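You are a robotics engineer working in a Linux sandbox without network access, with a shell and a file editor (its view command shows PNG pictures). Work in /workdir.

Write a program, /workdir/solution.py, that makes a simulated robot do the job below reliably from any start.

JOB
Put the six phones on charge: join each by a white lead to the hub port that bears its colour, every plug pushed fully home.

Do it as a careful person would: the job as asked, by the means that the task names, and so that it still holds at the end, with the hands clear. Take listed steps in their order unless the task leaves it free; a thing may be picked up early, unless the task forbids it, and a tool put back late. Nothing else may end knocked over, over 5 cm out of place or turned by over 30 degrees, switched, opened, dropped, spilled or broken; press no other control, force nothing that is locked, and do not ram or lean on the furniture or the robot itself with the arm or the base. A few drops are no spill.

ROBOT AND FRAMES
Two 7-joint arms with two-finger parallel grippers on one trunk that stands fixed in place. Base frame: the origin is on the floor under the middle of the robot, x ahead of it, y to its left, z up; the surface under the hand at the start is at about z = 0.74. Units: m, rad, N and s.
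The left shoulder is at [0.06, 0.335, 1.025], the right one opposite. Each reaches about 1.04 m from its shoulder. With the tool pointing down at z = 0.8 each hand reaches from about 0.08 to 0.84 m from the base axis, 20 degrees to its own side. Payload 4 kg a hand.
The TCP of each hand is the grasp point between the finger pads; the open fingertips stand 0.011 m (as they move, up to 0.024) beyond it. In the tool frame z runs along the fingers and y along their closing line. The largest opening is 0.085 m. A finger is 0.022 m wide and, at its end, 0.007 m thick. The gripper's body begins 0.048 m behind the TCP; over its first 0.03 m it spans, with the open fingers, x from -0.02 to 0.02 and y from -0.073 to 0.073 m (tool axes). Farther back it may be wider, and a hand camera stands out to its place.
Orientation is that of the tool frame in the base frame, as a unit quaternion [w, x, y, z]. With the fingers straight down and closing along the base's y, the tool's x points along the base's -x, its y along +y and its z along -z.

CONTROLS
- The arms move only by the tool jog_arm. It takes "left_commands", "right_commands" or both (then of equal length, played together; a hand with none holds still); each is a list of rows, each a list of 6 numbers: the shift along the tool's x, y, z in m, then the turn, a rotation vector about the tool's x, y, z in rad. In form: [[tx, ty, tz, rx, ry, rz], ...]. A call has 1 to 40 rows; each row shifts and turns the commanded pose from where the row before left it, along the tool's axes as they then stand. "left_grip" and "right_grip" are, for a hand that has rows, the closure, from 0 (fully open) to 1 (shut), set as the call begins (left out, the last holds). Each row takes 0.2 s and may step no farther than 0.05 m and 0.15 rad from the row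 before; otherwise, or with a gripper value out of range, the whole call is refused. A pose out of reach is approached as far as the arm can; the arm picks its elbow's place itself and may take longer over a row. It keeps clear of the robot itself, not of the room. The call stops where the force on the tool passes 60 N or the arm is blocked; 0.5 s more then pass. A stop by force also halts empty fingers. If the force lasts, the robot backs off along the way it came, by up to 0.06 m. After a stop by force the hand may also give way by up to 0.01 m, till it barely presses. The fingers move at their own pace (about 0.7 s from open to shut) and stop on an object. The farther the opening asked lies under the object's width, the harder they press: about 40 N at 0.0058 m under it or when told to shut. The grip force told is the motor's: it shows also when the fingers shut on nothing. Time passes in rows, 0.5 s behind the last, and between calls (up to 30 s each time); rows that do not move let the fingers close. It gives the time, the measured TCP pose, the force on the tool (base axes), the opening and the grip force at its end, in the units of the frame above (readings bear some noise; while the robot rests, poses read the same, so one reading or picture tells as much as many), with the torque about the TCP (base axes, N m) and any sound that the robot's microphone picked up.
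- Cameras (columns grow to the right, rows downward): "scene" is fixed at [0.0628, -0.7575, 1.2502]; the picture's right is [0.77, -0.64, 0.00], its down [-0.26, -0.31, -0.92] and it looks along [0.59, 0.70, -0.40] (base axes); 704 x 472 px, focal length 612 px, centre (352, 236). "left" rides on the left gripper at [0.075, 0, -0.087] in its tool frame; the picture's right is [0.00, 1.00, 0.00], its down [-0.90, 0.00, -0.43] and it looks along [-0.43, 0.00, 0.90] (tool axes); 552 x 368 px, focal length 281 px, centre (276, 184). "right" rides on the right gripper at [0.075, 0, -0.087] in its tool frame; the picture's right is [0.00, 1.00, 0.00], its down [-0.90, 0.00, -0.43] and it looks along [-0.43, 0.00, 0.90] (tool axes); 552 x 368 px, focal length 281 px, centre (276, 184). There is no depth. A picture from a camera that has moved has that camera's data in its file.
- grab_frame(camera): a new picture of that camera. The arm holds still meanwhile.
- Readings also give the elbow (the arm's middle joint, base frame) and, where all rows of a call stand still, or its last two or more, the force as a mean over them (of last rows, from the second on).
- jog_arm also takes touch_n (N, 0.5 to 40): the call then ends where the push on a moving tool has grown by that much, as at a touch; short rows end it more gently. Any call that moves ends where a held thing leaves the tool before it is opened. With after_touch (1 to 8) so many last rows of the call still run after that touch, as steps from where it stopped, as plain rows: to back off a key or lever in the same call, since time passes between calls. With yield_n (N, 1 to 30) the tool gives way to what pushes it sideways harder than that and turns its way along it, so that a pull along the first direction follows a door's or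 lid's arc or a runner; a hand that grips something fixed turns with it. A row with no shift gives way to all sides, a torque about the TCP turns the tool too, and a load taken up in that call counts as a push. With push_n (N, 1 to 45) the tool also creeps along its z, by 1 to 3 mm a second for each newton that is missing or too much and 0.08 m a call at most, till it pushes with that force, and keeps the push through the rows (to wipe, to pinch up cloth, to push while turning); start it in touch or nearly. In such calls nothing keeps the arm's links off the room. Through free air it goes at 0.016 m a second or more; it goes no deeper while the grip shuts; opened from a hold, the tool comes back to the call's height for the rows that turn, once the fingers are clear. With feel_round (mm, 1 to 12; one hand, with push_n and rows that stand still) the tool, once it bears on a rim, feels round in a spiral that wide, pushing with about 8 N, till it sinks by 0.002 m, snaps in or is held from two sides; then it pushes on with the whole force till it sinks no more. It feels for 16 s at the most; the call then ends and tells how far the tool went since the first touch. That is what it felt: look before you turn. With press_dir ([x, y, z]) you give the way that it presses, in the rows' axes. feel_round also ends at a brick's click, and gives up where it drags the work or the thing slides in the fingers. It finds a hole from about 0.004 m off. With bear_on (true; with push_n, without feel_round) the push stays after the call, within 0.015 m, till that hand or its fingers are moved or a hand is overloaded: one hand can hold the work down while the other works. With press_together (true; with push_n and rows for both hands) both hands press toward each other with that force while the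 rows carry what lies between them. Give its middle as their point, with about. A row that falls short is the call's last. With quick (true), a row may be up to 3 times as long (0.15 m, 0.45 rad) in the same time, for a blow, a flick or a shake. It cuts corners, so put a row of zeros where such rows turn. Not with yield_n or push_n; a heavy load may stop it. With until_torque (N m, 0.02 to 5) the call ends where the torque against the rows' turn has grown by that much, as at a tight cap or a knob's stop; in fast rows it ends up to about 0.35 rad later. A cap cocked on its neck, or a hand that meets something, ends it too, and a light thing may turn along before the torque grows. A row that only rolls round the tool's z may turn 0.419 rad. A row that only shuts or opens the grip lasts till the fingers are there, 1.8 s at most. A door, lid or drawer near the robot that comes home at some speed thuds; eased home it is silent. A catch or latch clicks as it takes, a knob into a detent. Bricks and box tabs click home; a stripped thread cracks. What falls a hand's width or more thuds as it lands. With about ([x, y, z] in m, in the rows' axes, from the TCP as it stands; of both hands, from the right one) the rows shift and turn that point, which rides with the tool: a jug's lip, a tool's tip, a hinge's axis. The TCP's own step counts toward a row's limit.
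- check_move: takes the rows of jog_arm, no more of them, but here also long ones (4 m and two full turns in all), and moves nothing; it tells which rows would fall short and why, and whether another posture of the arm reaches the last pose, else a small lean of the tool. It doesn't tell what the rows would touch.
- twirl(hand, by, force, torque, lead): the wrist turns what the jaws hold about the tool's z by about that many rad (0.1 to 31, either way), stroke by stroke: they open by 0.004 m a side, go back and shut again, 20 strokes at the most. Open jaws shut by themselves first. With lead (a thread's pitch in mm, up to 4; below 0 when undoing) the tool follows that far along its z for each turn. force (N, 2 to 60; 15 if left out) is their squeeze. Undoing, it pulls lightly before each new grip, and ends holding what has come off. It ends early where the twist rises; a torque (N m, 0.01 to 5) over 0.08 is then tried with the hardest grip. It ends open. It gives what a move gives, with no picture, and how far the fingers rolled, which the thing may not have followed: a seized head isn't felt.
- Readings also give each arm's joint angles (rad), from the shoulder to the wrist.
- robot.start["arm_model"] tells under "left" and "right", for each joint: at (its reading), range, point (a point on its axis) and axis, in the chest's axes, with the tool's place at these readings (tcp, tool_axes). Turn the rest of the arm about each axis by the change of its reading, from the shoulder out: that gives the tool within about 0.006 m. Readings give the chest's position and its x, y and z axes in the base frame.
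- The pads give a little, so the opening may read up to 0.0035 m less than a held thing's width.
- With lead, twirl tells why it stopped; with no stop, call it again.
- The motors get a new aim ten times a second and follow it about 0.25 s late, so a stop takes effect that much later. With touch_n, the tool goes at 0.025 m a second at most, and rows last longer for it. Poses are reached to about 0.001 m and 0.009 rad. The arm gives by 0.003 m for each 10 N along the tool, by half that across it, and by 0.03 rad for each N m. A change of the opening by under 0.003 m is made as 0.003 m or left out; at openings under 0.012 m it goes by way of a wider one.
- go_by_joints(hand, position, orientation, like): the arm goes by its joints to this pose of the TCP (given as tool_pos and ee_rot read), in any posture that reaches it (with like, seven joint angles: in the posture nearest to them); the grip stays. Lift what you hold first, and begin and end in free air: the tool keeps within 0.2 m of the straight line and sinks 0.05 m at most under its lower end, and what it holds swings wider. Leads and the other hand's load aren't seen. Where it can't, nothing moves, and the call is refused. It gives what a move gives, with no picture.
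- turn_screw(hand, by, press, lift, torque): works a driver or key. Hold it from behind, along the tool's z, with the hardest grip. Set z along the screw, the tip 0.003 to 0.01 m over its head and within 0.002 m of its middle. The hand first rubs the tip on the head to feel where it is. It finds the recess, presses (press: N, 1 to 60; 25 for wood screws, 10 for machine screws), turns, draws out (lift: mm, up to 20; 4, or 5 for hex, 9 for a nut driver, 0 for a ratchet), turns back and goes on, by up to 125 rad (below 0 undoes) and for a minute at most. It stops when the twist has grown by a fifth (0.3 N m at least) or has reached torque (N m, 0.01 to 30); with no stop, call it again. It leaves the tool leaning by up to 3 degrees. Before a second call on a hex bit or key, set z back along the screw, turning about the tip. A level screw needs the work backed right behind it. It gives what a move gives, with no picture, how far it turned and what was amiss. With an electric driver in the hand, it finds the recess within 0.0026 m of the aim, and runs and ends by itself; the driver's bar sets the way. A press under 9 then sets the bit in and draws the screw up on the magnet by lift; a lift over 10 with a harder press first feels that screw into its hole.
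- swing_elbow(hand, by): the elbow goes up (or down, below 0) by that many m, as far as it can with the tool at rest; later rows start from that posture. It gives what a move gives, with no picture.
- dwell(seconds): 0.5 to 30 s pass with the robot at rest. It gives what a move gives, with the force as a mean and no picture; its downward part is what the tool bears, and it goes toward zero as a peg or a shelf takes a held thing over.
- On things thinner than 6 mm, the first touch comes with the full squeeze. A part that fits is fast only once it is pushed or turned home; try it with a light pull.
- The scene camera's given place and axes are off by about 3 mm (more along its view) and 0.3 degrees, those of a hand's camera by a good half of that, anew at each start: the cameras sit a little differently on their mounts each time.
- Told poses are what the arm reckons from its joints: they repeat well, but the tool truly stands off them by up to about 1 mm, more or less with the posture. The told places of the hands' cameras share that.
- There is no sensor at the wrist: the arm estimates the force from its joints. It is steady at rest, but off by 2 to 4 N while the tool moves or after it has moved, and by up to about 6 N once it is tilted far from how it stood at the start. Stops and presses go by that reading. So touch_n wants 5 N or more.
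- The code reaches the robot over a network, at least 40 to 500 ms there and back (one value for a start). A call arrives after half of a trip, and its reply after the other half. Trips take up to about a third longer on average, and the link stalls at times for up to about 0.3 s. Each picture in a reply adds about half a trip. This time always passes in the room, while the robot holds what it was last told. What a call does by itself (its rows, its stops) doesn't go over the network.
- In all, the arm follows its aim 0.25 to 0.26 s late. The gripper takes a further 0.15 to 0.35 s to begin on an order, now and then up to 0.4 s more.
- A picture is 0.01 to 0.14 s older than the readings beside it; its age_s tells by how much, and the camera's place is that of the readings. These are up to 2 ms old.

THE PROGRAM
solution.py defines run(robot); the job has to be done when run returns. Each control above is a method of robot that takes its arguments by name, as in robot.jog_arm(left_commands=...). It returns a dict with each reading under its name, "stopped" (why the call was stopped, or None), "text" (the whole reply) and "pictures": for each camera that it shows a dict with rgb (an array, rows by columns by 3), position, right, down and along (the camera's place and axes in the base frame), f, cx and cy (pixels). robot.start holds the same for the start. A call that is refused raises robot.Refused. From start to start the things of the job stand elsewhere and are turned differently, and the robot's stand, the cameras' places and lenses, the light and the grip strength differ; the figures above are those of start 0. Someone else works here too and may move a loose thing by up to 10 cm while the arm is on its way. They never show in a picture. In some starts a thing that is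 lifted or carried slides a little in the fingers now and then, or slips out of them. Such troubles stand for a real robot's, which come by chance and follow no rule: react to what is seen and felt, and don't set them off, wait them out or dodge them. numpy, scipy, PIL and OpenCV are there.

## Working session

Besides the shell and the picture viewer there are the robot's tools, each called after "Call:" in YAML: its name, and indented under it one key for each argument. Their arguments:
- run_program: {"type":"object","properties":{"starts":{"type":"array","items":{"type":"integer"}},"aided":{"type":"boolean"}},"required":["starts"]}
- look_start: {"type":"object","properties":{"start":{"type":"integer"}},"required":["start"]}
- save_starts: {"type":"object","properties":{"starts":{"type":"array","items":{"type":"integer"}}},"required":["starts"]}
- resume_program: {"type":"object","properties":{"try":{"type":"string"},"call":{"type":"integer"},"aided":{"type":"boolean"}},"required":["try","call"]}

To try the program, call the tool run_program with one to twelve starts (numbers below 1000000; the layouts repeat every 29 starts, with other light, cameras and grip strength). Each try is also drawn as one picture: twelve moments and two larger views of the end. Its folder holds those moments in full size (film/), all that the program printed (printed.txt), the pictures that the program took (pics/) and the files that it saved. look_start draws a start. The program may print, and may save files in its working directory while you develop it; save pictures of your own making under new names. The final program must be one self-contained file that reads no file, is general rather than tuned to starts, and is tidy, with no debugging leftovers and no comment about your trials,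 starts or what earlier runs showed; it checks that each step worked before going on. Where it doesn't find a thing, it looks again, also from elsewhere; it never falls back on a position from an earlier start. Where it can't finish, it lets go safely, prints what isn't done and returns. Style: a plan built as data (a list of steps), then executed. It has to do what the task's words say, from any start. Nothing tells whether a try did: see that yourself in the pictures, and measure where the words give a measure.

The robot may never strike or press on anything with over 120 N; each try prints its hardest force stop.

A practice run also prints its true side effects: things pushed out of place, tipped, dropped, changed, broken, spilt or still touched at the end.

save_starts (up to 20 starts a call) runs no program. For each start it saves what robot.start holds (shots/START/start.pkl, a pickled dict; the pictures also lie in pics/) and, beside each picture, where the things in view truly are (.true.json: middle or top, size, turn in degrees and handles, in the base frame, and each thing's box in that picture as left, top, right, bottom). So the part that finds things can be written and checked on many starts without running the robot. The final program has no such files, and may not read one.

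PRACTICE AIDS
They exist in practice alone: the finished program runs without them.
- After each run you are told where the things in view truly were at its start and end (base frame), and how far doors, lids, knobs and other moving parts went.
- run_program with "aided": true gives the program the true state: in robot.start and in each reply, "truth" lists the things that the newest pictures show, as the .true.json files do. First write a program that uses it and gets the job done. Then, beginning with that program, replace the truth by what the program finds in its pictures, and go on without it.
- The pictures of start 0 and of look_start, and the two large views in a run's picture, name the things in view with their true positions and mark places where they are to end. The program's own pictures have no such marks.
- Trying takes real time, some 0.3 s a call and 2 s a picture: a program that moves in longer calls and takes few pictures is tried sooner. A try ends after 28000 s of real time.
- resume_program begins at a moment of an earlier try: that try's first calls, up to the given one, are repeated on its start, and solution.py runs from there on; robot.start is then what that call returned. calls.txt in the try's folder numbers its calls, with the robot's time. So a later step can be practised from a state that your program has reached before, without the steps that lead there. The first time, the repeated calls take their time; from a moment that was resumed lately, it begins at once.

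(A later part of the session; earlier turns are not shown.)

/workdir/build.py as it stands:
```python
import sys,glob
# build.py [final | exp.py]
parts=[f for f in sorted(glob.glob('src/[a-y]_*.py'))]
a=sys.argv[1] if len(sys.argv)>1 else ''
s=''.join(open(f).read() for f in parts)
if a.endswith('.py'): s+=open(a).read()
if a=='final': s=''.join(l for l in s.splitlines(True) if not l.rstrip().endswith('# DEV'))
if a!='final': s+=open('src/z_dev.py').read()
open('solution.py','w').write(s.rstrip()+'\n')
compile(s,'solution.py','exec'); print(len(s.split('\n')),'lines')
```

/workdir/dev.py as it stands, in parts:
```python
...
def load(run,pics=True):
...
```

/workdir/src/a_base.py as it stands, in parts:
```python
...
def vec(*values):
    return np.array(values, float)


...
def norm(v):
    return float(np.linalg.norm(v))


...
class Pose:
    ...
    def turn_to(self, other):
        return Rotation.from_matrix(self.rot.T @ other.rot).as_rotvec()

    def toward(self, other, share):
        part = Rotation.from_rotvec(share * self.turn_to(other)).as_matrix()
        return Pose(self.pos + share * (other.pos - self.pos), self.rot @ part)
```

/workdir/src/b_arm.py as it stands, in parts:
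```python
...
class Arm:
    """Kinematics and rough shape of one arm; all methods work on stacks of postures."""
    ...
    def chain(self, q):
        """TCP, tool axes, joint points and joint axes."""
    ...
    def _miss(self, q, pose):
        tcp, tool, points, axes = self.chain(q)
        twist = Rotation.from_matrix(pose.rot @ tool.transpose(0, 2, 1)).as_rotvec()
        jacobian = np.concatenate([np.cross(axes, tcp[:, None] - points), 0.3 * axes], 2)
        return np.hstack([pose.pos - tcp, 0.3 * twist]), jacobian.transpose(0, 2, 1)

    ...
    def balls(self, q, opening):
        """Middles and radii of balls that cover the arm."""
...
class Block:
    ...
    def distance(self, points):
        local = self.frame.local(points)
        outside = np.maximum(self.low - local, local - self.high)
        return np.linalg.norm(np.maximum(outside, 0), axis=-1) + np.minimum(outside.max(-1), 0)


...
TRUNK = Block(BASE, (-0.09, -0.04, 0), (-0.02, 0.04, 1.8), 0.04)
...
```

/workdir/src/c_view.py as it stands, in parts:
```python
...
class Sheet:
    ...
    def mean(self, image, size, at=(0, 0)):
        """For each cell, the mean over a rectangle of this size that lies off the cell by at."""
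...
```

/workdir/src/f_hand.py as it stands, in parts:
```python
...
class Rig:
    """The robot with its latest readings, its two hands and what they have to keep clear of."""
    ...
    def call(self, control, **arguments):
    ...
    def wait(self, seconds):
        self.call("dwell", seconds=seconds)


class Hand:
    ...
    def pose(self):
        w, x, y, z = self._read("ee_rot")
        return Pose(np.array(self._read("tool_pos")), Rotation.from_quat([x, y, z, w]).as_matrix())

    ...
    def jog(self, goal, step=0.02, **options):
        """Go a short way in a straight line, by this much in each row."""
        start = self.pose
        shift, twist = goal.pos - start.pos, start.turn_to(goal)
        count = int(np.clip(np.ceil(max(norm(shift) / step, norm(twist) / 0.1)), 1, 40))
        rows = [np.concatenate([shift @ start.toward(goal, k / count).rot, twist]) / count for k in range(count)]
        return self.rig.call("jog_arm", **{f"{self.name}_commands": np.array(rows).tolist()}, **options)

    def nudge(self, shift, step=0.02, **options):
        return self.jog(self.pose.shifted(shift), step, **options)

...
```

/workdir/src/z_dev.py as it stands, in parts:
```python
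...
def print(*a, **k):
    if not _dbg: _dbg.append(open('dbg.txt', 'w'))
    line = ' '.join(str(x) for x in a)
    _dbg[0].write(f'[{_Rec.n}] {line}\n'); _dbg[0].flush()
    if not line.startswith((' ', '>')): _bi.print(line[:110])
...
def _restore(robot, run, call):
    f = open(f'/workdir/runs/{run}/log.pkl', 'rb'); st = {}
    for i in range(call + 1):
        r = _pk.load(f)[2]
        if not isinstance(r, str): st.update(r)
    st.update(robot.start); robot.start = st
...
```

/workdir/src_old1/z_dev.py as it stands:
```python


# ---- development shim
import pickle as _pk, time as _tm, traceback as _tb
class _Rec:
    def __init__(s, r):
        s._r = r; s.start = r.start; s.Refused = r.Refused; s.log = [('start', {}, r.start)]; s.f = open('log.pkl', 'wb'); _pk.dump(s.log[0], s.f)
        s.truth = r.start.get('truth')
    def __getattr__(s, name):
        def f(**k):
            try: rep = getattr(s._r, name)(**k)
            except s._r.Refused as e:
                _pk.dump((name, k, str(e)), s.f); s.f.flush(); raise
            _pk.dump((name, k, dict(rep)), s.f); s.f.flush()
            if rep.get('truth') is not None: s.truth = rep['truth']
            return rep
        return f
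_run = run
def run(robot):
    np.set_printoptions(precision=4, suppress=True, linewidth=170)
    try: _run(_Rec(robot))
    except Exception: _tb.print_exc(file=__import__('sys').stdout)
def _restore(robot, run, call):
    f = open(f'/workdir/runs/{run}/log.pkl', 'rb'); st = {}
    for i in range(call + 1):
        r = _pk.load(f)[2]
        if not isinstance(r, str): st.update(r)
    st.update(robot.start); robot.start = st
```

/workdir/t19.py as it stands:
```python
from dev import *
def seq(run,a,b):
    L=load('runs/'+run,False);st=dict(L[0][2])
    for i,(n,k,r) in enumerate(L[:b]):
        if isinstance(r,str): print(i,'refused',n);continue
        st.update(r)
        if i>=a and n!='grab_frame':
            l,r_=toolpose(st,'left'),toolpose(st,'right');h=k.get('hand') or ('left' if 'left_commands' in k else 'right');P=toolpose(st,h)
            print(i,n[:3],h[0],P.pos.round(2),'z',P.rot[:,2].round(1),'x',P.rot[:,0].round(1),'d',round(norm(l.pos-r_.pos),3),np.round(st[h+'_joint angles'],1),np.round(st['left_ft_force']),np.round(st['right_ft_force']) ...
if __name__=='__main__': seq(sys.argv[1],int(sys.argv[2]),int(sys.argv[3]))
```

```bash
cd /workdir && export OMP_NUM_THREADS=1 OPENBLAS_NUM_THREADS=1 && cat > exp5.py <<'E'
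def run(robot):
    import pickle
    rows=pickle.load(open('/workdir/v/gbj.pkl','rb'))
    rig=Rig(robot)
    def to(h,q,like=None,dp=0):
        p,R=h.arm.chain(q[None])[:2];x,y,z,w=Rotation.from_matrix(R[0]).as_quat().tolist()
        try: rig.call('go_by_joints',hand=h.name,position=(p[0]+dp).tolist(),orientation=[w,x,y,z],**({} if like is False else dict(like=(q if like is None else like).tolist())));return True
        except NoWay: return False
    def force(h,q):
        for n in (1,2,3,5,8):
            a=h.joints
            if all(to(h,a+(q-a)*k/n) for k in range(1,n+1)) and np.abs(h.joints-q).max()<.2: return True
        return False
    rng=np.random.default_rng(0)
    for run_,i in (('021_start2',618),('021_start4',767),('021_start10',119),('021_start10',638),('021_start4',30),('021_start9',30),('021_start12',250)):
        r=next(r for r in rows if r['run'].endswith(run_) and r['i']==i);h=getattr(rig,r['h']);q0,q1=r['q0'],r['q1']
        o=h.other;force(o,vec(-o.side*.5,.1,0,1.5,0,1.5,0))
        print('  case',run_,i,h.name,q0.round(2),q1.round(2))
        tests=[('same',q1,None,0)]+[(f'share{s}',q0+s*(q1-q0),None,0) for s in (.3,.5,.75,1.3)]+[('dp',q1,None,rng.normal(0,.002,3)) for _ in range(2)]+[('dlike',q1,q1+rng.normal(0,.1,7),0) for _ in range(2)]+[('nolike',q1,False,0)]
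        for name,q,like,dp in tests:
            if np.abs(h.joints-q0).max()>.1 and not force(h,q0): print('  cannot set up');break
            ok=to(h,q,like,dp);print('    ',name,ok,(h.joints-q).round(2) if ok else '')
        if np.abs(h.joints-q0).max()>.1: force(h,q0)
        for k in range(1,5):
            p,R=h.arm.chain((q0+k/4*(q1-q0))[None])[:2];h.jog(Pose(p[0],R[0]))
        print('     jog',(h.joints-q1).round(2),((h.pose.pos-p[0])*1e3).round(1))
E
python3 build.py exp5.py; tail -5 build.py
```

```text
1788 lines
if a.endswith('.py'): s+=open(a).read()
if a=='final': s=''.join(l for l in s.splitlines(True) if not l.rstrip().endswith('# DEV'))
if a!='final': s+=open('src/z_dev.py').read()
open('solution.py','w').write(s.rstrip()+'\n')
compile(s,'solution.py','exec'); print(len(s.split('\n')),'lines')
```

Call:
run_program:
  starts: [2]

```text
start 2: the program ran to its end; ended at 476 s after 184 calls; force stops 0; side effects: none; picture: runs/022_start2/film.png
truly, at the start (base frame, m): white charging lead middle [0.503, 0.407, 0.742]; large lead plug middle [0.631, 0.402, 0.744], turned -102.0 degrees; small lead plug middle [0.622, 0.361, 0.743], turned -102.0 degrees; white charging lead middle [0.552, 0.293, 0.742]; large lead plug middle [0.679, 0.312, 0.744], turned -91.0 degrees; small lead plug middle [0.678, 0.27, 0.743], turned -91.0 degrees; white charging lead middle [0.545, 0.178, 0.742]; large lead plug middle [0.668, 0.199, 0.744], turned -83.0 degrees; small lead plug middle [0.673, 0.157, 0.743], turned -83.0 degrees; white charging lead middle [0.557, -0.319, 0.744]; large lead plug middle [0.666, -0.254, 0.744], turned -69.0 degrees; small lead plug middle [0.676, -0.275, 0.744], turned -63.0 degrees; white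 charging lead middle [0.578, -0.299, 0.743]; large lead plug middle [0.697, -0.345, 0.744], turned -115.0 degrees; small lead plug middle [0.679, -0.379, 0.744], turned -116.0 degrees; white charging lead middle [0.476, -0.331, 0.744]
truly, at the end (base frame, m): white charging lead middle [0.503, 0.407, 0.742]; large lead plug middle [0.631, 0.402, 0.744], turned -102.0 degrees; small lead plug middle [0.622, 0.361, 0.743], turned -102.0 degrees; white charging lead middle [0.552, 0.293, 0.742]; large lead plug middle [0.679, 0.312, 0.744], turned -91.0 degrees; small lead plug middle [0.678, 0.27, 0.743], turned -91.0 degrees; white charging lead middle [0.545, 0.178, 0.742]; large lead plug middle [0.668, 0.199, 0.744], turned -83.0 degrees; small lead plug middle [0.673, 0.157, 0.743], turned -83.0 degrees; white charging lead middle [0.557, -0.319, 0.744]; large lead plug middle [0.666, -0.254, 0.744], turned -69.0 degrees; small lead plug middle [0.676, -0.275, 0.744], turned -63.0 degrees; white charging lead middle [0.578, -0.299, 0.743]; large lead plug middle [0.697, -0.345, 0.744], turned -115.0 degrees; small lead plug middle [0.679, -0.379, 0.744], turned -116.0 degrees; white charging lead middle [0.476, -0.331, 0.744]
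```

```bash
cd /workdir && grep -v REFUSED runs/022_start2/dbg.txt | cut -c1-130
```

```text
[1]   case 021_start2 618 right [ 1.44  0.17  1.07  2.14 -1.95  0.22 -1.23] [ 0.99  0.27  0.53  1.8  -2.33 -0.3  -1.  ]
[3]      same True [-0.01 -0.   -0.01  0.    0.02  0.   -0.02]
[5]      share0.3 True [-0.01 -0.   -0.   -0.    0.15 -0.   -0.15]
[7]      share0.5 True [-0.02 -0.   -0.03  0.    0.15 -0.   -0.15]
[9]      share0.75 True [-0.04 -0.01 -0.05 -0.    0.02 -0.01 -0.02]
[11]      share1.3 True [-0.02 -0.   -0.03  0.    0.03 -0.   -0.02]
[13]      dp True [ 0.   -0.    0.   -0.01 -0.02 -0.    0.02]
[15]      dp True [ 0.02  0.    0.03  0.   -0.02  0.01  0.02]
[17]      dlike True [-0.04 -0.   -0.05 -0.01  0.02 -0.01 -0.02]
[19]      dlike True [ 0.    0.   -0.    0.    0.02 -0.   -0.01]
[21]      nolike True [-0.02 -0.   -0.02  0.    0.01  0.   -0.  ]
[26]      jog [-0.1  -0.01 -0.13 -0.    0.12 -0.03 -0.1 ] [-0.3  0.5 -0. ]
[27]   case 021_start4 767 right [-0.26 -0.32 -0.74  2.4  -1.74  0.18 -1.55] [ 0.22 -0.15 -0.36  2.17 -2.16 -0.3  -1.28]
[29]      same True [-0.03 -0.   -0.03 -0.   -0.02  0.    0.01]
[31]      share0.3 True [ 0.01  0.    0.01 -0.    0.04 -0.   -0.04]
[33]      share0.5 True [ 0.02  0.    0.01  0.    0.09 -0.   -0.09]
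[35]      share0.75 True [ 0.02  0.    0.02  0.   -0.01  0.01  0.01]
[37]      share1.3 True [-0.   -0.    0.    0.    0.    0.01 -0.01]
[39]      dp True [ 0.01  0.01 -0.   -0.    0.01 -0.   -0.01]
[41]      dp True [-0.06  0.   -0.05 -0.   -0.02  0.01  0.02]
[43]      dlike True [-0.08 -0.   -0.06 -0.   -0.03  0.01  0.03]
[45]      dlike True [-0.1  -0.   -0.08 -0.   -0.05  0.01  0.05]
[47]      nolike True [-0.03 -0.   -0.03  0.    0.    0.01 -0.  ]
[52]      jog [-1.11 -0.3  -0.66 -0.02  1.08  0.69 -1.14] [-0.5  0.  -0.2]
[53]   case 021_start10 119 left [ 0.13 -0.05 -0.01  2.47 -1.79  0.38 -1.11] [ 0.6  -0.06  0.05  2.37 -2.43 -0.1  -0.89]
[55]      same True [ 0.04 -0.    0.03  0.    0.07 -0.01 -0.07]
[57]      share0.3 True [-0.   -0.   -0.01 -0.   -0.01 -0.    0.01]
[59]      share0.5 True [-0.08  0.   -0.08  0.   -0.03  0.    0.02]
[61]      share0.75 True [-0.13  0.   -0.13 -0.    0.11  0.01 -0.11]
[63]      share1.3 True [-0.04  0.   -0.04  0.    0.01  0.   -0.01]
[65]      dp True [ 0.15 -0.02  0.14  0.01 -0.   -0.02  0.01]
[67]      dp True [-0.03  0.   -0.02 -0.   -0.02  0.01  0.02]
[69]      dlike True [ 0.19 -0.01  0.18  0.    0.12 -0.01 -0.12]
[71]      dlike True [ 0.15 -0.01  0.14  0.01  0.13 -0.01 -0.13]
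[73]      nolike True [-1.35 -0.05 -1.22 -0.03  1.56  0.23 -1.54]
[78]      jog [ 0.02 -0.    0.01  0.01  0.14  0.   -0.15] [-0.1  0.3 -0.1]
[79]   case 021_start10 638 left [-0.58  0.2  -1.05  2.22 -1.18  0.18 -1.55] [-0.43  0.4  -1.3   2.38 -0.71 -0.52 -2.26]
[81]      same True [-0.   -0.   -0.   -0.   -0.02  0.    0.01]
[83]      share0.3 True [ 0.01 -0.01  0.02 -0.01 -0.06  0.02  0.06]
[85]      share0.5 True [ 0.  0. -0. -0.  0. -0.  0.]
[87]      share0.75 True [ 0.01 -0.01  0.01 -0.   -0.    0.01  0.  ]
[89]      share1.3 True [ 0.    0.   -0.   -0.   -0.01 -0.    0.01]
[91]      dp True [-0.   -0.02 -0.01 -0.01 -0.01  0.02  0.  ]
[93]      dp True [-0.    0.   -0.01  0.    0.   -0.01 -0.  ]
[95]      dlike True [-0.    0.01 -0.01  0.   -0.   -0.01  0.01]
[97]      dlike True [-0.03  0.06 -0.07 -0.   -0.09 -0.05  0.11]
[99]      nolike True [ 0.3  -0.19  0.45  0.    0.44  0.13 -0.51]
[104]      jog [-0.05  0.19 -0.22 -0.01 -0.24 -0.19  0.3 ] [0.1 0.3 0.6]
[105]   case 021_start4 30 left [ 1.4   0.17  2.19  1.4  -1.37  1.64  1.31] [ 0.73 -0.2   1.18  1.53 -1.09  1.42  1.08]
[107]      same True [-0.01  0.   -0.01 -0.01 -0.    0.01 -0.01]
[109]      share0.3 True [ 0.08 -0.02  0.05 -0.01  0.02 -0.02 -0.01]
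[111]      share0.5 True [-0.05 -0.03 -0.09  0.    0.04 -0.04 -0.01]
[113]      share0.75 True [ 0.   -0.   -0.    0.    0.   -0.01  0.  ]
[115]      share1.3 True [-0.01 -0.   -0.    0.01 -0.   -0.    0.  ]
[117]      dp True [-0.01  0.   -0.01 -0.    0.   -0.   -0.  ]
[119]      dp True [-0.03 -0.01 -0.04 -0.    0.02 -0.02 -0.02]
[121]      dlike True [ 0.03 -0.02  0.    0.    0.02 -0.02 -0.01]
[123]      dlike True [ 0.04 -0.03 -0.    0.01  0.03 -0.04 -0.02]
[125]      nolike True [ 0.04 -0.02  0.   -0.    0.03 -0.03 -0.02]
[130]      jog [ 0.47  0.34  0.95 -0.   -0.35  0.44  0.12] [ 0.2 -0.4  0.2]
[131]   case 021_start9 30 left [-2.63  0.14 -2.25  1.4  -1.01  1.32  1.19] [-1.79 -0.05 -1.23  1.32 -1.15  1.51  1.1 ]
[133]      same True [ 0.09  0.01  0.07 -0.    0.02 -0.01 -0.01]
[135]      share0.3 True [ 0.09  0.02  0.06 -0.    0.03 -0.03 -0.01]
[137]      share0.5 True [-0.16 -0.02 -0.11 -0.   -0.04  0.04  0.02]
[139]      share0.75 True [-0.04  0.   -0.04  0.    0.   -0.    0.  ]
[141]      share1.3 True [ 0.05  0.01  0.03 -0.    0.02 -0.01 -0.01]
[143]      dp True [ 0.07  0.02  0.04  0.    0.02 -0.03  0.  ]
[145]      dp True [ 0.11 -0.    0.11  0.02 -0.   -0.    0.01]
[147]      dlike True [-0.09 -0.01 -0.07 -0.   -0.02  0.02  0.01]
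[149]      dlike True [ 0.03  0.01  0.02  0.    0.01 -0.01 -0.  ]
[151]      nolike True [-0.07  0.29 -0.55 -0.    0.46 -0.32 -0.23]
[156]      jog [-0.6   0.08 -0.71 -0.    0.11 -0.07 -0.04] [ 0.3 -0.1 -0. ]
[157]   case 021_start12 250 left [ 0.4  -0.06 -0.01  2.48 -1.96  0.3  -1.01] [ 1.07  0.09  0.01  2.23 -1.93 -0.43 -1.76]
[161]      same True [-0.1   0.   -0.1  -0.01 -0.01 -0.01  0.02]
[163]      share0.3 True [-0.09  0.   -0.09 -0.   -0.05  0.    0.05]
[165]      share0.5 True [-0.16  0.   -0.16 -0.01 -0.03 -0.    0.03]
[167]      share0.75 True [-0.04  0.   -0.05 -0.    0.   -0.   -0.  ]
[169]      share1.3 True [-0.03  0.   -0.03 -0.01 -0.01 -0.    0.01]
[171]      dp True [-0.05 -0.   -0.05  0.    0.01  0.01 -0.  ]
[173]      dp True [-0.07  0.   -0.09  0.    0.01 -0.02 -0.02]
[175]      dlike True [-0.09  0.   -0.09 -0.    0.01 -0.01 -0.02]
[177]      dlike True [-0.09  0.   -0.1  -0.01  0.   -0.01 -0.  ]
[179]      nolike True [-0.08  0.   -0.09 -0.    0.01 -0.01 -0.  ]
[184]      jog [-0.27  0.01 -0.3  -0.01  0.05 -0.04 -0.05] [-0.6 -0.5  0.8]
```

```bash
cd /workdir && export OMP_NUM_THREADS=1 OPENBLAS_NUM_THREADS=1 && sed -n 24,30p runs/021_start4/calls.txt | cut -c1-160; sed -n 74,80p runs/021_start2/calls.txt | cut -c1-160; cat > exp5.py <<'E'
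def run(robot):
    import pickle
    rows=pickle.load(open('/workdir/v/gbj.pkl','rb'))
    here=robot.start
    r=min((r for r in rows if r['ref'] and r['h']+'_joint angles' in here),key=lambda r:np.abs(r['q0']-here[r['h']+'_joint angles']).max())
    _restore(robot,r['run'].split('/')[1],r['i']-1)
    f=open('/workdir/'+r['run']+'/log.pkl','rb')
    for _ in range(r['i']+1): k=_pk.load(f)[1]
    rig=Rig(robot);h=getattr(rig,r['h']);print('  case',r['run'],r['i'],k)
    rng=np.random.default_rng(0)
    def call(name,**ch):
        kk={a:b for a,b in {**k,**ch}.items() if b is not None}
        try: rig.call('go_by_joints',**kk);print('   ',name,'OK',(h.joints-r['q1']).round(2));return True
        except NoWay: print('   ',name,'no');return False
    tests=[('same',{}),('same',{})]+[('dlike',dict(like=(r['q1']+rng.normal(0,.03,7)).tolist())) for _ in range(3)]+[('dp',dict(position=(np.array(k['position'])+rng.normal(0,.0005,3)).tolist())) for _ in range(3)]
    for name,ch in tests:
        if call(name,**ch): return
    rig.wait(1)
    if call('after dwell'): return
    for n in range(4):
        h.nudge(.003*Z*(-1)**n)
        if call('after nudge'): return
    call('nolike',like=None)
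E
python3 build.py exp5.py
```

```text
24 50.8 s go_by_joints
25 53.0 s go_by_joints
26 56.8 s go_by_joints
27 60.9 s go_by_joints
28 63.3 s go_by_joints
29 65.2 s go_by_joints
30 68.4 s go_by_joints
74 180.9 s go_by_joints
75 185.2 s go_by_joints
76 188.3 s go_by_joints
77 191.2 s go_by_joints
78 193.4 s go_by_joints
79 195.5 s go_by_joints
80 198.4 s go_by_joints
1785 lines
```

Call:
resume_program:
  try: "021_start2"
  call: 77
  aided: true

```text
start 2: the program ran to its end; ended at 200 s after 19 calls; force stops 0; side effects: charge lead a is still touched; charge lead b is still touched; picture: runs/023_start2/film.png
truly, at the start (base frame, m): white charging lead middle [0.503, 0.407, 0.742]; large lead plug middle [0.631, 0.402, 0.744], turned -102.0 degrees; small lead plug middle [0.622, 0.361, 0.743], turned -102.0 degrees; white charging lead middle [0.552, 0.293, 0.742]; large lead plug middle [0.679, 0.312, 0.744], turned -91.0 degrees; small lead plug middle [0.678, 0.27, 0.743], turned -91.0 degrees; white charging lead middle [0.545, 0.178, 0.742]; large lead plug middle [0.668, 0.199, 0.744], turned -83.0 degrees; small lead plug middle [0.673, 0.157, 0.743], turned -83.0 degrees; white charging lead middle [0.557, -0.319, 0.744]; large lead plug middle [0.666, -0.254, 0.744], turned -69.0 degrees; small lead plug middle [0.676, -0.275, 0.744], turned -63.0 degrees; white charging lead middle [0.578, -0.299, 0.743]; large lead plug middle [0.697, -0.345, 0.744], turned -115.0 degrees; small lead plug middle [0.679, -0.379, 0.744], turned -116.0 degrees; white charging lead middle [0.476, -0.331, 0.744]
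truly, at the end (base frame, m): white charging lead middle [0.609, 0.191, 1.067]; large lead plug middle [0.516, 0.324, 1.061], turned -151.0 degrees; small lead plug middle [0.614, 0.051, 1.065], turned -80.0 degrees; white charging lead middle [0.552, 0.292, 0.742]; large lead plug middle [0.679, 0.312, 0.744], turned -91.0 degrees; small lead plug middle [0.678, 0.27, 0.743], turned -91.0 degrees; white charging lead middle [0.545, 0.178, 0.742]; large lead plug middle [0.668, 0.199, 0.744], turned -83.0 degrees; small lead plug middle [0.673, 0.157, 0.743], turned -83.0 degrees; white charging lead middle [0.557, -0.319, 0.744]; large lead plug middle [0.666, -0.254, 0.744], turned -69.0 degrees; small lead plug middle [0.676, -0.275, 0.744], turned -63.0 degrees; white charging lead middle [0.578, -0.299, 0.743]; large lead plug middle [0.697, -0.345, 0.744], turned -115.0 degrees; small lead plug middle [0.679, -0.379, 0.744], turned -116.0 degrees; white charging lead middle [0.476, -0.331, 0.744]
```

```bash
cd /workdir && grep -v REFUSED runs/023_start2/dbg.txt | cut -c1-330; python3 t19.py 021_start2 74 82
```

```text
[0]   case runs/021_start2 78 {'hand': 'right', 'position': [0.6035777533762348, 0.04913605901633086, 1.0805772339226873], 'orientation': [0.47411945196581845, -0.06944717153239416, 0.8771721155668751, 0.030934047677515186], 'like': [1.174243235075588, 0.4439475051914701, 0.43840055776027925, 1.6800290678327106, -2.0789983764709
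[1]     same no
[2]     same no
[3]     dlike no
[4]     dlike no
[5]     dlike no
[6]     dp no
[7]     dp no
[8]     dp no
[10]     after dwell no
[12]     after nudge no
[14]     after nudge no
[16]     after nudge no
[18]     after nudge no
[19]     nolike OK [ 0.51  0.47  1.14  0.02  0.91  0.98 -1.29]
74 go_ r [ 0.47 -0.16  1.08] z [ 0.3  0.5 -0.8] x [-0.4 -0.7 -0.6] d 0.177 [-0.1  0.  -0.1  1.9 -0.6  0.9 -1.9] [ 0.  2. -2.] [-1.  0. -0.]
75 go_ r [ 0.55 -0.03  1.08] z [ 0.5  0.3 -0.8] x [-0.7 -0.4 -0.6] d 0.176 [ 1.3  0.3  1.   1.7 -0.5  0.7 -2.8] [-0.  2. -2.] [ 0. -0. -0.]
76 go_ l [0.51 0.33 1.08] z [ 0.3 -0.5 -0.8] x [-0.4  0.7 -0.6] d 0.36 [-0.4  0.2  0.   1.7 -0.7  1.2 -1.5] [-1.  0.  0.] [-0. -0.  0.]
77 go_ r [0.58 0.01 1.08] z [ 0.8  0.2 -0.6] x [-0.5 -0.2 -0.8] d 0.324 [ 1.6  0.5  1.3  1.9 -1.2  0.2 -2.4] [-1.  0.  0.] [-0.  0.  2.]
78 refused go_by_joints
79 go_ r [0.61 0.05 1.1 ] z [ 0.9  0.2 -0.5] x [-0.4 -0.1 -0.9] d 0.298 [ 1.4  0.5  0.8  1.8 -1.6 -0.2 -2. ] [-2.  1. -1.] [-1. -0.  0.]
80 go_ r [0.6  0.05 1.08] z [ 0.8  0.1 -0.5] x [-0.5 -0.1 -0.8] d 0.294 [ 1.2  0.4  0.4  1.7 -2.  -0.5 -1.6] [-1.  2.  0.] [-1. -0.  2.]
81 go_ r [0.63 0.09 1.08] z [ 0.6 -0.  -0.8] x [-0.8  0.  -0.6] d 0.266 [ 0.8  0.7  0.   1.  -2.6 -1.1 -1. ] [-1.  1.  0.] [-1. -1.  1.]
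```

```bash
cd /workdir && grep -n "STOPPED\|^.[0-9]*. [a-z]" runs/021_start5/dbg.txt | cut -c1-200 | head; python3 t19.py 021_start5 212 234 | cut -c1-170
```

```text
16:[68] hold both plugs tip first: the hanging plug was not seen
73:[227]    STOPPED go_by_joints stopped (right hand): the force on the tool passed its limit at 81 N (the readings are from after the stop); the commanded pose is now the measured on
74:[227] plug into the red phone: the right arm was held up: stopped (right hand): the force on the tool passed its limit at 81 N (the readings are from after the stop); the commanded pose is now the 
79:[230] plug into the red phone: go_by_joints was refused: it found no way there; nothing moved
84:[233] plug into the red phone: go_by_joints was refused: it found no way there; nothing moved
89:[236] plug into the red phone: go_by_joints was refused: it found no way there; nothing moved
94:[239] plug into the red phone: go_by_joints was refused: it found no way there; nothing moved
99:[242] plug into the red phone: go_by_joints was refused: it found no way there; nothing moved
104:[245] plug into the red phone: go_by_joints was refused: it found no way there; nothing moved
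49 refused go_by_joints
132 refused go_by_joints
201 refused go_by_joints
212 dwe r [ 0.3  -0.19  1.24] z [-0.1  0.1 -1. ] x [ 0.6 -0.8 -0.1] d 0.328 [ 0.5 -0.   0.1  1.3 -0.1  1.9 -1.3] [ 0. -0. -0.] [ 1.  0. -0.]
214 go_ l [ 0.29 -0.13  0.87] z [-0.2 -0.6 -0.8] x [ 0.2  0.8 -0.6] d 0.372 [ 1.   0.6  0.4  2.  -1.3  0.8 -1. ] [ 2. -1. -1.] [ 1.  0. -1.]
216 jog l [ 0.29 -0.15  0.84] z [-0.2 -0.6 -0.8] x [ 0.2  0.8 -0.6] d 0.402 [ 1.1  0.7  0.3  1.9 -1.4  0.7 -0.9] [ 2. -3. -0.] [ 1.  1. -1.]
218 jog l [ 0.29 -0.15  0.84] z [-0.2 -0.6 -0.8] x [ 0.2  0.8 -0.6] d 0.401 [ 1.1  0.7  0.3  1.9 -1.4  0.8 -0.9] [ 2. -3. -1.] [ 1.  1. -1.]
220 go_ l [ 0.29 -0.01  1.08] z [ 0.  -0.6 -0.8] x [ 0.   0.8 -0.6] d 0.239 [ 0.7 -0.   0.1  2.  -0.6  0.9 -1.9] [ 3. -2. -1.] [ 1.  2. -0.]
221 go_ r [ 0.29 -0.3   1.08] z [ 0.   0.6 -0.8] x [-0.  -0.8 -0.6] d 0.289 [-0.5 -0.1  0.1  2.  -0.5  1.6 -0.9] [ 3. -1. -1.] [ 1.  1. -0.]
222 go_ r [ 0.41 -0.03  1.16] z [ 0.5  0.3 -0.8] x [-0.7 -0.4 -0.6] d 0.15 [-1.  -0.5 -1.2  1.7 -0.7  1.1 -2.8] [ 3. -1. -1.] [ 2. -3.  0.]
223 go_ l [0.41 0.33 1.08] z [ 0.3 -0.5 -0.8] x [-0.4  0.7 -0.6] d 0.365 [-0.5  0.   0.   1.9 -0.6  1.3 -1.3] [ 2. -1. -1.] [ 2. -2.  0.]
224 go_ r [ 0.43 -0.    1.14] z [ 0.9  0.3 -0.4] x [-0.4 -0.1 -0.9] d 0.335 [-0.7 -0.6 -1.3  2.2 -1.4  0.1 -2.3] [ 3. -2. -3.] [ 2. -9. -3.]
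225 refused go_by_joints
226 refused go_by_joints
227 go_ r [ 0.43 -0.03  1.09] z [ 0.9  0.1 -0.4] x [-0.4 -0.3 -0.9] d 0.356 [-0.9 -0.9 -1.3  2.2 -1.3  0.2 -2.4] [  5. -11.   1.] [ 36. -13.  13.]
228 refused go_by_joints
229 refused go_by_joints
230 refused go_by_joints
231 refused go_by_joints
232 refused go_by_joints
233 refused go_by_joints
```

View /workdir/runs/021_start5/film.png

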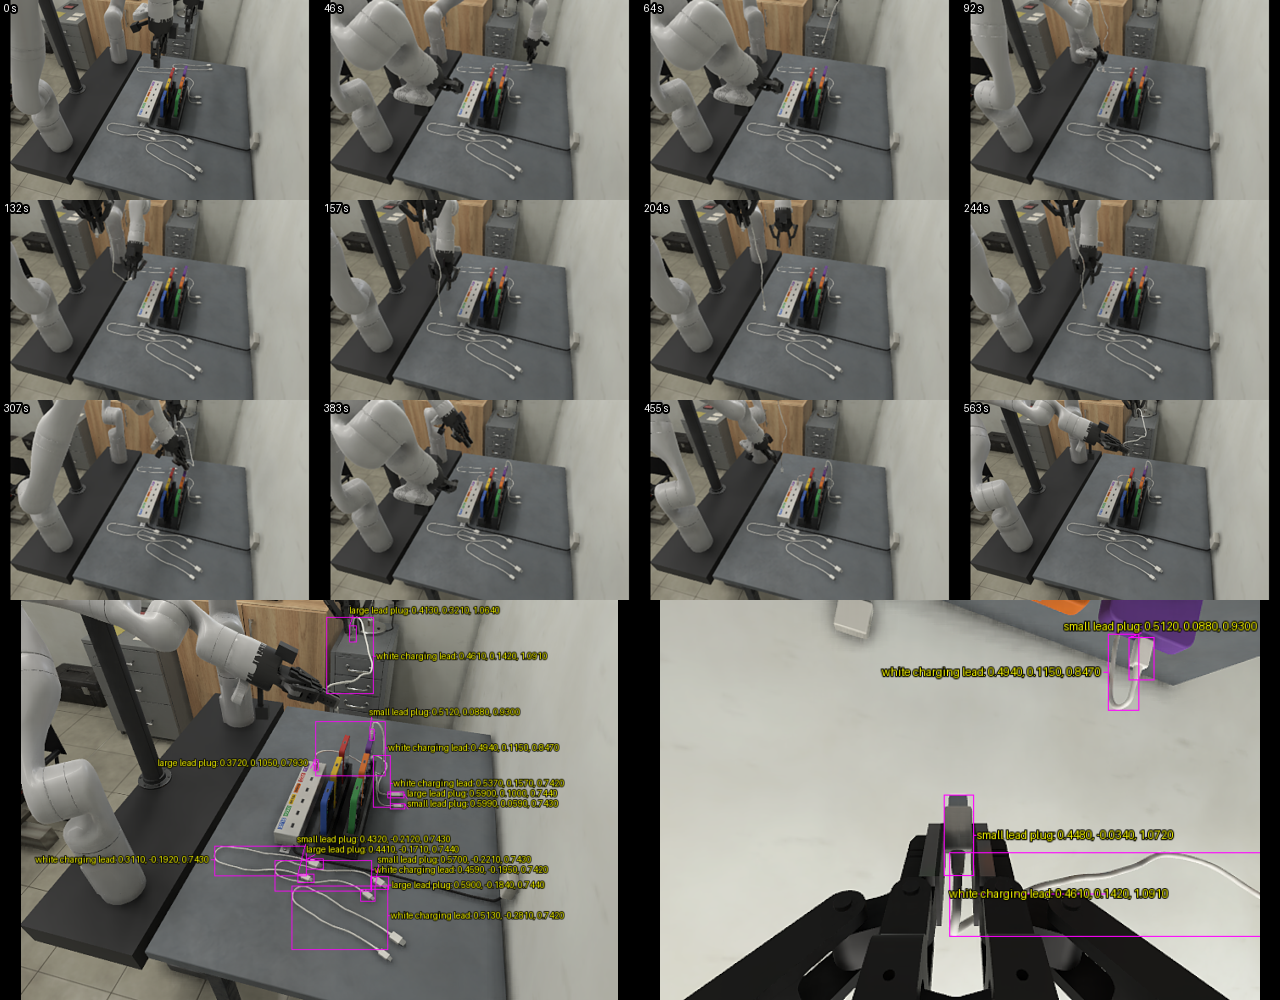

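```bash
cd /workdir && export OMP_NUM_THREADS=1 OPENBLAS_NUM_THREADS=1 && cat > t32.py <<'E'
from dev import *
rows=pickle.load(open('v/gbj.pkl','rb'));F=np.load('v/gbjF.npy')
np.set_printoptions(precision=3,suppress=True,linewidth=200)
for r,f in zip(rows,F):
    if r['run'].endswith('021_start5') and 222<=r['i']<=229:
        am,ch=r['arm'];A=Arm(am[r['h']],np.array(ch))
        for q in (r['q0'],r['q1']):
            m,rad=A.balls(q[None],.012);d=TRUNK.distance(m[0])-rad;k=d.argmin();print(r['i'],r['ref'],k,m[0,k],d[k].round(3),end=' | ')
        print()
for lo,hi in ((-1,0),(0,.01),(.01,.02),(.02,.03),(.03,.04),(.04,.06),(.06,.1)):
    a=(F[:,1]>=lo)&(F[:,1]<hi);b=(F[:,2]>=lo)&(F[:,2]<hi);print(lo,hi,'trunk',a.sum(),F[a,0].sum(),'other',b.sum(),F[b,0].sum())
E
python3 t32.py
```

```text
222 False 3 [ 0.034 -0.321  1.445] 0.234 | 222 False 4 [ 0.022 -0.15   1.399] 0.066 | 
223 False 5 [0.168 0.257 1.39 ] 0.235 | 223 False 0 [0.06  0.336 1.13 ] 0.255 | 
224 False 4 [ 0.021 -0.145  1.396] 0.061 | 224 False 5 [ 0.021 -0.145  1.322] 0.061 | 
225 True 5 [ 0.019 -0.141  1.32 ] 0.056 | 225 True 7 [ 0.142 -0.038  1.174] 0.11 | 
226 True 5 [ 0.019 -0.141  1.32 ] 0.056 | 226 True 7 [ 0.165 -0.105  1.261] 0.144 | 
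227 False 5 [ 0.019 -0.141  1.32 ] 0.056 | 227 False 6 [ 0.104 -0.155  1.312] 0.118 | 
228 True 4 [-0.076 -0.085  1.275] -0.007 | 228 True 5 [ 0.056 -0.115  1.349] 0.055 | 
229 True 4 [-0.076 -0.085  1.275] -0.007 | 229 True 5 [ 0.029 -0.094  1.304] 0.02 | 
-1 0 trunk 20 18.0 other 6 4.0
0 0.01 trunk 5 0.0 other 108 4.0
0.01 0.02 trunk 104 0.0 other 23 2.0
0.02 0.03 trunk 27 0.0 other 30 2.0
0.03 0.04 trunk 21 1.0 other 12 1.0
0.04 0.06 trunk 49 3.0 other 34 4.0
0.06 0.1 trunk 182 9.0 other 80 6.0
```

```bash
cd /workdir && export OMP_NUM_THREADS=1 OPENBLAS_NUM_THREADS=1 && cat > t33.py <<'E'
from dev import *
np.set_printoptions(precision=2,suppress=True,linewidth=200)
D=[]
for run in sorted(glob.glob('runs/021_start*')):
    L=load(run,False);st=dict(L[0][2]);prev=None
    for i,(n,k,r) in enumerate(L):
        if n=='go_by_joints' and not isinstance(r,str):
            h=k['hand'];q0=np.array(st[h+'_joint angles']);qe=np.array(r[h+'_joint angles']);q1=np.array(k['like'])
            D.append((run[-7:],i,h[0],q0,q1,qe,r['t']-st['t'],prev,r['text']))
        if not isinstance(r,str): st.update(r)
        prev=n if not isinstance(r,str) else 'refused'
dq=np.array([np.abs(d[5]-d[3]).max() for d in D]);dt=np.array([d[6] for d in D]);dev_=np.array([np.abs(d[5]-d[4]).max() for d in D])
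m=np.array([d[7]=='go_by_joints' for d in D])
for lo,hi in ((0,.1),(.1,.3),(.3,.6),(.6,1),(1,1.5),(1.5,3),(3,9)):
    a=m&(dq>=lo)&(dq<hi);print(lo,hi,a.sum(),np.percentile(dt[a],[0,10,50,90,99,100]),np.percentile(dt[a]-dq[a]/.35,[0,10,50,90,99,100]))
for k in np.argsort(-dev_)[:22]:
    d=D[k];print(d[0],d[1],d[2],d[3],'like',d[4]-d[3],'did',d[5]-d[3],round(d[6],1),d[7][:3])
print(D[5][8][:600])
E
python3 t33.py
```

```text
0 0.1 96 [0.7  0.8  1.   1.3  1.91 2.1 ] [0.64 0.79 0.93 1.2  1.91 2.09]
0.1 0.3 174 [1.1 1.2 1.4 1.8 2.2 2.2] [0.65 0.76 0.87 1.18 1.55 1.77]
0.3 0.6 448 [1.6 1.9 2.2 2.6 3.1 3.6] [0.5  0.67 0.85 1.16 1.68 2.28]
0.6 1 584 [ 2.2   2.7   3.2   4.07  5.12 33.6 ] [ 0.35  0.59  0.91  1.57  2.47 30.86]
1 1.5 279 [3.2  3.6  4.3  5.44 6.67 7.7 ] [0.26 0.43 0.91 2.09 2.75 3.46]
1.5 3 144 [ 4.4   5.    5.8   7.1   9.46 35.5 ] [-0.05  0.14  0.61  1.3   3.52 31.11]
3 9 21 [ 9.1  10.9  11.3  16.8  17.12 17.2 ] [0.1  0.86 0.98 1.25 1.32 1.33]
_start0 45 r [ 0.06  0.81 -0.6   1.84 -0.44  0.46 -1.43] like [ 0.49 -0.48  0.6  -0.99  0.36  1.45 -0.72] did [ 0.13 -0.12  0.15 -0.18  0.08  0.25 -0.15] 2.1 go_
start12 468 r [ 0.12 -0.01  0.3   2.38 -0.71  1.03 -0.93] like [-0.31  0.47 -1.33 -0.03  0.21 -0.89 -0.87] did [-0.31  0.22 -0.48  0.08 -0.22 -0.28  0.18] 2.6 go_
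_start5 227 r [-0.71 -0.56 -1.29  2.18 -1.4   0.05 -2.29] like [ 0.28  0.29  0.02  0.01  0.06 -0.44 -0.01] did [-0.17 -0.3  -0.    0.02  0.08  0.19 -0.14] 1.7 ref
start10 268 l [-0.04  0.01 -0.3   2.36 -1.81  0.25 -1.17] like [ 0.7  -0.03  0.31 -0.03 -0.28 -0.41 -0.13] did [ 0.19 -0.01 -0.19 -0.03 -0.23 -0.39 -0.17] 2.6 go_
start11 250 l [-0.02  0.01 -0.28  2.35 -1.8   0.25 -1.19] like [ 0.68 -0.02  0.29 -0.02 -0.33 -0.4  -0.07] did [ 0.19 -0.01 -0.18 -0.04 -0.41 -0.39  0.02] 2.5 go_
_start6 345 l [-0.29 -0.12 -0.7   1.33 -0.17  1.87 -2.03] like [ 0.85  0.12  0.71 -0.08  0.08  0.04  0.58] did [ 0.41  0.14  0.27 -0.09  0.08  0.04  0.58] 3.0 jog
start11 589 l [ 0.39  0.03  0.04  1.21 -0.1   1.9  -1.46] like [-0.87 -0.01 -0.03  0.7  -0.43 -0.37  0.49] did [-0.44 -0.03  0.4   0.71 -0.43 -0.37  0.5 ] 2.9 go_
start10 726 l [ 0.41  0.07  0.05  1.19 -0.09  1.92 -1.26] like [-0.89 -0.05 -0.04  0.73 -0.44 -0.39  0.29] did [-0.47 -0.06  0.39  0.74 -0.44 -0.38  0.3 ] 3.0 go_
start11 116 l [ 1.58 -0.34  1.66  2.22 -0.62  0.57 -1.64] like [-1.75  0.35 -1.64  0.17 -0.78  0.12  0.51] did [-1.33  0.34 -1.22  0.18 -0.77  0.11  0.51] 5.2 go_
start10 117 l [ 1.57 -0.34  1.64  2.22 -0.62  0.56 -1.66] like [-1.74  0.35 -1.63  0.16 -0.79  0.12  0.53] did [-1.34  0.35 -1.22  0.17 -0.78  0.13  0.52] 5.3 go_
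_start3 204 r [ 0.41  0.09 -0.02  1.18 -0.07  1.93 -0.93] like [-0.89 -0.08  0.03  0.75 -0.46 -0.4  -0.03] did [-0.51 -0.1   0.42  0.77 -0.46 -0.4  -0.03] 3.2 go_
_start3 207 l [ 0.63  0.03  0.1   1.91 -0.65  0.98 -1.8 ] like [-0.72 -0.04 -0.09  0.04 -0.01  0.21  0.31] did [-0.34 -0.05  0.29  0.05 -0.01  0.2   0.31] 2.8 go_
_start9 236 l [ 0.76 -0.04  0.13  1.97 -0.62  0.92 -1.88] like [-1.12  0.01 -0.12 -0.02 -0.04  0.27  0.41] did [-0.79  0.    0.21 -0.01 -0.02  0.26  0.39] 3.7 go_
_start4 52 l [ 0.19  0.13  1.16  2.03 -0.43  1.59 -0.46] like [-0.37 -0.15 -1.14  0.35 -0.27 -0.55 -0.47] did [-0.05 -0.16 -0.83  0.35 -0.26 -0.56 -0.47] 3.6 go_
start12 467 r [ 0.18  0.15  1.14  2.04 -0.46  1.58 -0.46] like [-0.36 -0.15 -1.13  0.34 -0.26 -0.56 -0.46] did [-0.07 -0.16 -0.84  0.34 -0.26 -0.56 -0.47] 3.7 go_
start11 76 r [ 0.42  0.11 -0.01  1.17 -0.07  1.93 -0.78] like [-0.92 -0.1   0.02  0.75 -0.46 -0.39 -0.18] did [-0.64 -0.1   0.3   0.76 -0.46 -0.39 -0.17] 3.0 go_
_start4 203 l [ 0.18  0.13  1.16  2.03 -0.43  1.6  -0.45] like [-0.37 -0.16 -1.14  0.35 -0.27 -0.55 -0.47] did [-0.09 -0.17 -0.86  0.36 -0.27 -0.56 -0.47] 3.6 go_
start10 357 r [ 0.5   0.09  0.1   1.18 -0.08  1.92 -1.01] like [-0.99 -0.08 -0.09  0.74 -0.44 -0.38  0.06] did [-0.72 -0.08  0.19  0.75 -0.45 -0.38  0.06] 3.4 go_
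start11 77 r [-0.22  0.01  0.29  1.93 -0.53  1.54 -0.95] like [-0.27  0.01 -0.28  0.15 -0.29 -0.16 -0.08] did [ 0.   -0.   -0.01  0.16 -0.29 -0.16 -0.08] 2.2 go_
_start3 479 l [ 0.45  0.07  0.09  1.18 -0.09  1.92 -1.26] like [-0.92 -0.03 -0.08  0.72 -0.44 -0.39  0.28] did [-0.66 -0.04  0.19  0.73 -0.45 -0.39  0.29] 3.2 go_
_start3 514 r [-0.4   0.19 -1.19  2.06 -2.46 -0.49 -0.74] like [ 0.38 -0.2   1.2  -0.05  1.78  1.43 -0.97] did [ 0.11 -0.19  0.93 -0.06  1.78  1.43 -0.97] 6.1 go_
_start5 46 l [ 0.21  0.15  1.17  2.03 -0.45  1.59 -0.46] like [-0.38 -0.16 -1.16  0.34 -0.26 -0.56 -0.47] did [-0.12 -0.17 -0.9   0.35 -0.25 -0.56 -0.48] 3.8 go_
t: 34.1
left_tool_pos: [0.6667, 0.2102, 1.0467]
left_ee_rot: [0.001, 0.995, 0.002, 0.102]
left_ft_force: [0.2, 0.3, 0.3]
left_moment: [-0.08, 0.04, 0.01]
left_width: 0.0853
left_grasp_force: 0.1
left_joint angles: [0.216, 0.616, 0.005, 1.016, 0.04, 1.311, -0.222]
left_elbow: [0.2979, 0.2831, 1.368]
right_tool_pos: [0.522, -0.2995, 1.0997]
right_ee_rot: [-0.214, 0.676, -0.673, -0.212]
right_ft_force: [0.9, 0.7, 1.1]
right_moment: [-0.4, 0.21, 0.05]
right_width: 0.0853
right_grasp_force: 0.1
right_joint angles: [-0.312, 0.428, -0.003, 1.318, -0.578, 1.599, -1.213]
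right_elbow: [0.2251, -0.3891, 
```

```bash
cd /workdir && export OMP_NUM_THREADS=1 OPENBLAS_NUM_THREADS=1 && cat > t34.py <<'E'
from dev import *
rows=pickle.load(open('v/gbj.pkl','rb'));F=np.load('v/gbjF.npy')
np.set_printoptions(precision=2,suppress=True,linewidth=200)
seen=set();R=[]
for r,f in zip(rows,F):
    key=(r['run'],r['h'],tuple(r['q0'].round(2)),tuple(r['q1'].round(2)))
    if key not in seen: seen.add(key);R.append((r,f))
q0=np.array([r['q0'] for r,f in R]);q1=np.array([r['q1'] for r,f in R]);F=np.array([f for r,f in R]);ref=F[:,0]>0;w=np.array([r['w'] for r,f in R])
c=(q0[:,5]>0)&(q1[:,5]<0)
for n,m in (('held',w<.02),('mid',(w>=.02)&(w<.08)),('open',w>=.08)):
    print(n,'cross',(c&m).sum(),ref[c&m].sum(),'other',(~c&m).sum(),ref[~c&m].sum())
dq=np.abs(q1-q0).max(1)
for lo,hi in ((0,.4),(.4,.55),(.55,.7),(.7,.9),(.9,1.2),(1.2,1.6),(1.6,9)):
    m=(dq>=lo)&(dq<hi);print(lo,hi,'cross',(c&m).sum(),ref[c&m].sum(),'back',((q0[:,5]<0)&(q1[:,5]>0)&m).sum(),'other',(~c&m).sum(),ref[~c&m].sum())
# does a plain local solver from q0 get to the like posture?
def local(A,q,pose,like=None,n=60):
    q=q.copy()
    for _ in range(n):
        m,J=A._miss(q[None],pose);m,J=m[0],J[0];P=J.T@np.linalg.inv(J@J.T+1e-3*np.eye(6));d=P@m
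        if like is not None: d=d+.3*(np.eye(7)-P@J)@(like-q)
        q=np.clip(q+np.clip(d,-.2,.2),A.low,A.high)
    return q
out=[]
for k in np.where(c|ref)[0]:
    r=R[k][0];am,ch=r['arm'];A=Arm(am[r['h']],np.array(ch));p,Rr=A.chain(r['q1'][None])[:2];P=Pose(p[0],Rr[0])
    a=local(A,r['q0'],P);b=local(A,r['q0'],P,r['q1']);out.append((ref[k],np.abs(a-r['q1']).max(),np.abs(b-r['q1']).max(),a[5]*r['q1'][5]>0))
out=np.array(out)
for v in (0,1): m=out[:,0]==v;print(v,m.sum(),np.percentile(out[m,1],[10,50,90]),np.percentile(out[m,2],[10,50,90]),out[m,3].mean())
print(A.low,A.high)
E
python3 t34.py
```

```text
held cross 170 71 other 1771 65
mid cross 6 0 other 1025 0
open cross 0 0 other 270 0
0 0.4 cross 13 0 back 0 other 630 3
0.4 0.55 cross 29 3 back 0 other 341 0
0.55 0.7 cross 21 2 back 0 other 438 2
0.7 0.9 cross 41 21 back 4 other 602 4
0.9 1.2 cross 52 35 back 4 other 523 33
1.2 1.6 cross 14 6 back 17 other 211 10
1.6 9 cross 6 4 back 81 other 321 13
0 105 [0.03 0.24 0.96] [0. 0. 0.] 0.8952380952380953
1 136 [0.08 0.86 1.94] [0.   0.   1.37] 0.7352941176470589
[-3.05 -2.2  -3.05  0.03 -3.05 -2.04 -3.05] [3.05 2.2  3.05 2.53 3.05 2.04 3.05]
```

```bash
cd /workdir && export OMP_NUM_THREADS=1 OPENBLAS_NUM_THREADS=1 && cat > t35.py <<'E'
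from dev import *
rows=pickle.load(open('v/gbj.pkl','rb'));F=np.load('v/gbjF.npy')
np.set_printoptions(precision=3,suppress=True,linewidth=200)
seen=set();G=[];RR=[]
for r,f in zip(rows,F):
    key=(r['run'],r['h'],tuple(r['q0'].round(2)),tuple(r['q1'].round(2)))
    if key in seen or r['w']>.02 or f[1]<0.005 or f[2]<.01: continue
    seen.add(key);am,ch=r['arm'];A=Arm(am[r['h']],np.array(ch));n=21
    p,R=A.chain(np.linspace(r['q0'],r['q1'],n))[:2];a,b=Pose(p[0],R[0]),Pose(p[-1],R[-1])
    S=np.array([a.toward(b,s).rot for s in np.linspace(0,1,n)])
    dev_=np.degrees(Rotation.from_matrix(S.transpose(0,2,1)@R).magnitude()).max()
    up=R[:,2,:];t0=np.degrees(np.arccos(np.clip(up@up[0],-1,1)));t1=np.degrees(np.arccos(np.clip(up@up[-1],-1,1)))
    G.append([r['ref'],dev_,np.degrees(norm(a.turn_to(b))),t0[-1],t0.max()-t0[-1],(t0+t1).max()-t0[-1],np.minimum(t0,t1).max(),t0.max(),np.degrees(np.arccos(np.clip((up*S[:,2,:]).sum(1),-1,1))).max(),norm(p[-1]-p[0])]);RR.append(r)
G=np.array(G);ref=G[:,0]>0
for k,n in enumerate('dev turn tiltEnd tiltOver tiltDetour tiltMin tiltMax tiltSlerp dist'.split(),1):
    print(n,'ok',np.percentile(G[~ref,k],[50,90,99,100]),'ref',np.percentile(G[ref,k],[0,10,50,90]))
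E
python3 t35.py
```

```text
dev ok [  1.613   8.27  178.018 179.592] ref [ 2.006  3.162  6.273 13.481]
turn ok [ 15.156  49.444 179.933 179.997] ref [ 0.038  0.234 20.792 51.95 ]
tiltEnd ok [  2.603  29.959 104.941 105.116] ref [ 0.029  0.152  6.962 45.488]
tiltOver ok [ 0.     1.851  8.215 12.53 ] ref [0.    0.    0.585 6.756]
tiltDetour ok [ 0.543  7.922 26.424 34.05 ] ref [ 0.015  0.725  6.513 15.744]
tiltMin ok [ 3.01  14.848 63.621 66.266] ref [ 2.833  3.322  6.344 22.139]
tiltMax ok [  4.848  29.959 104.999 105.497] ref [ 3.873  5.89   8.266 45.488]
tiltSlerp ok [  1.447   7.473  97.924 102.543] ref [ 1.523  3.08   6.247 11.618]
dist ok [0.088 0.282 0.517 0.518] ref [0.019 0.042 0.091 0.315]
```

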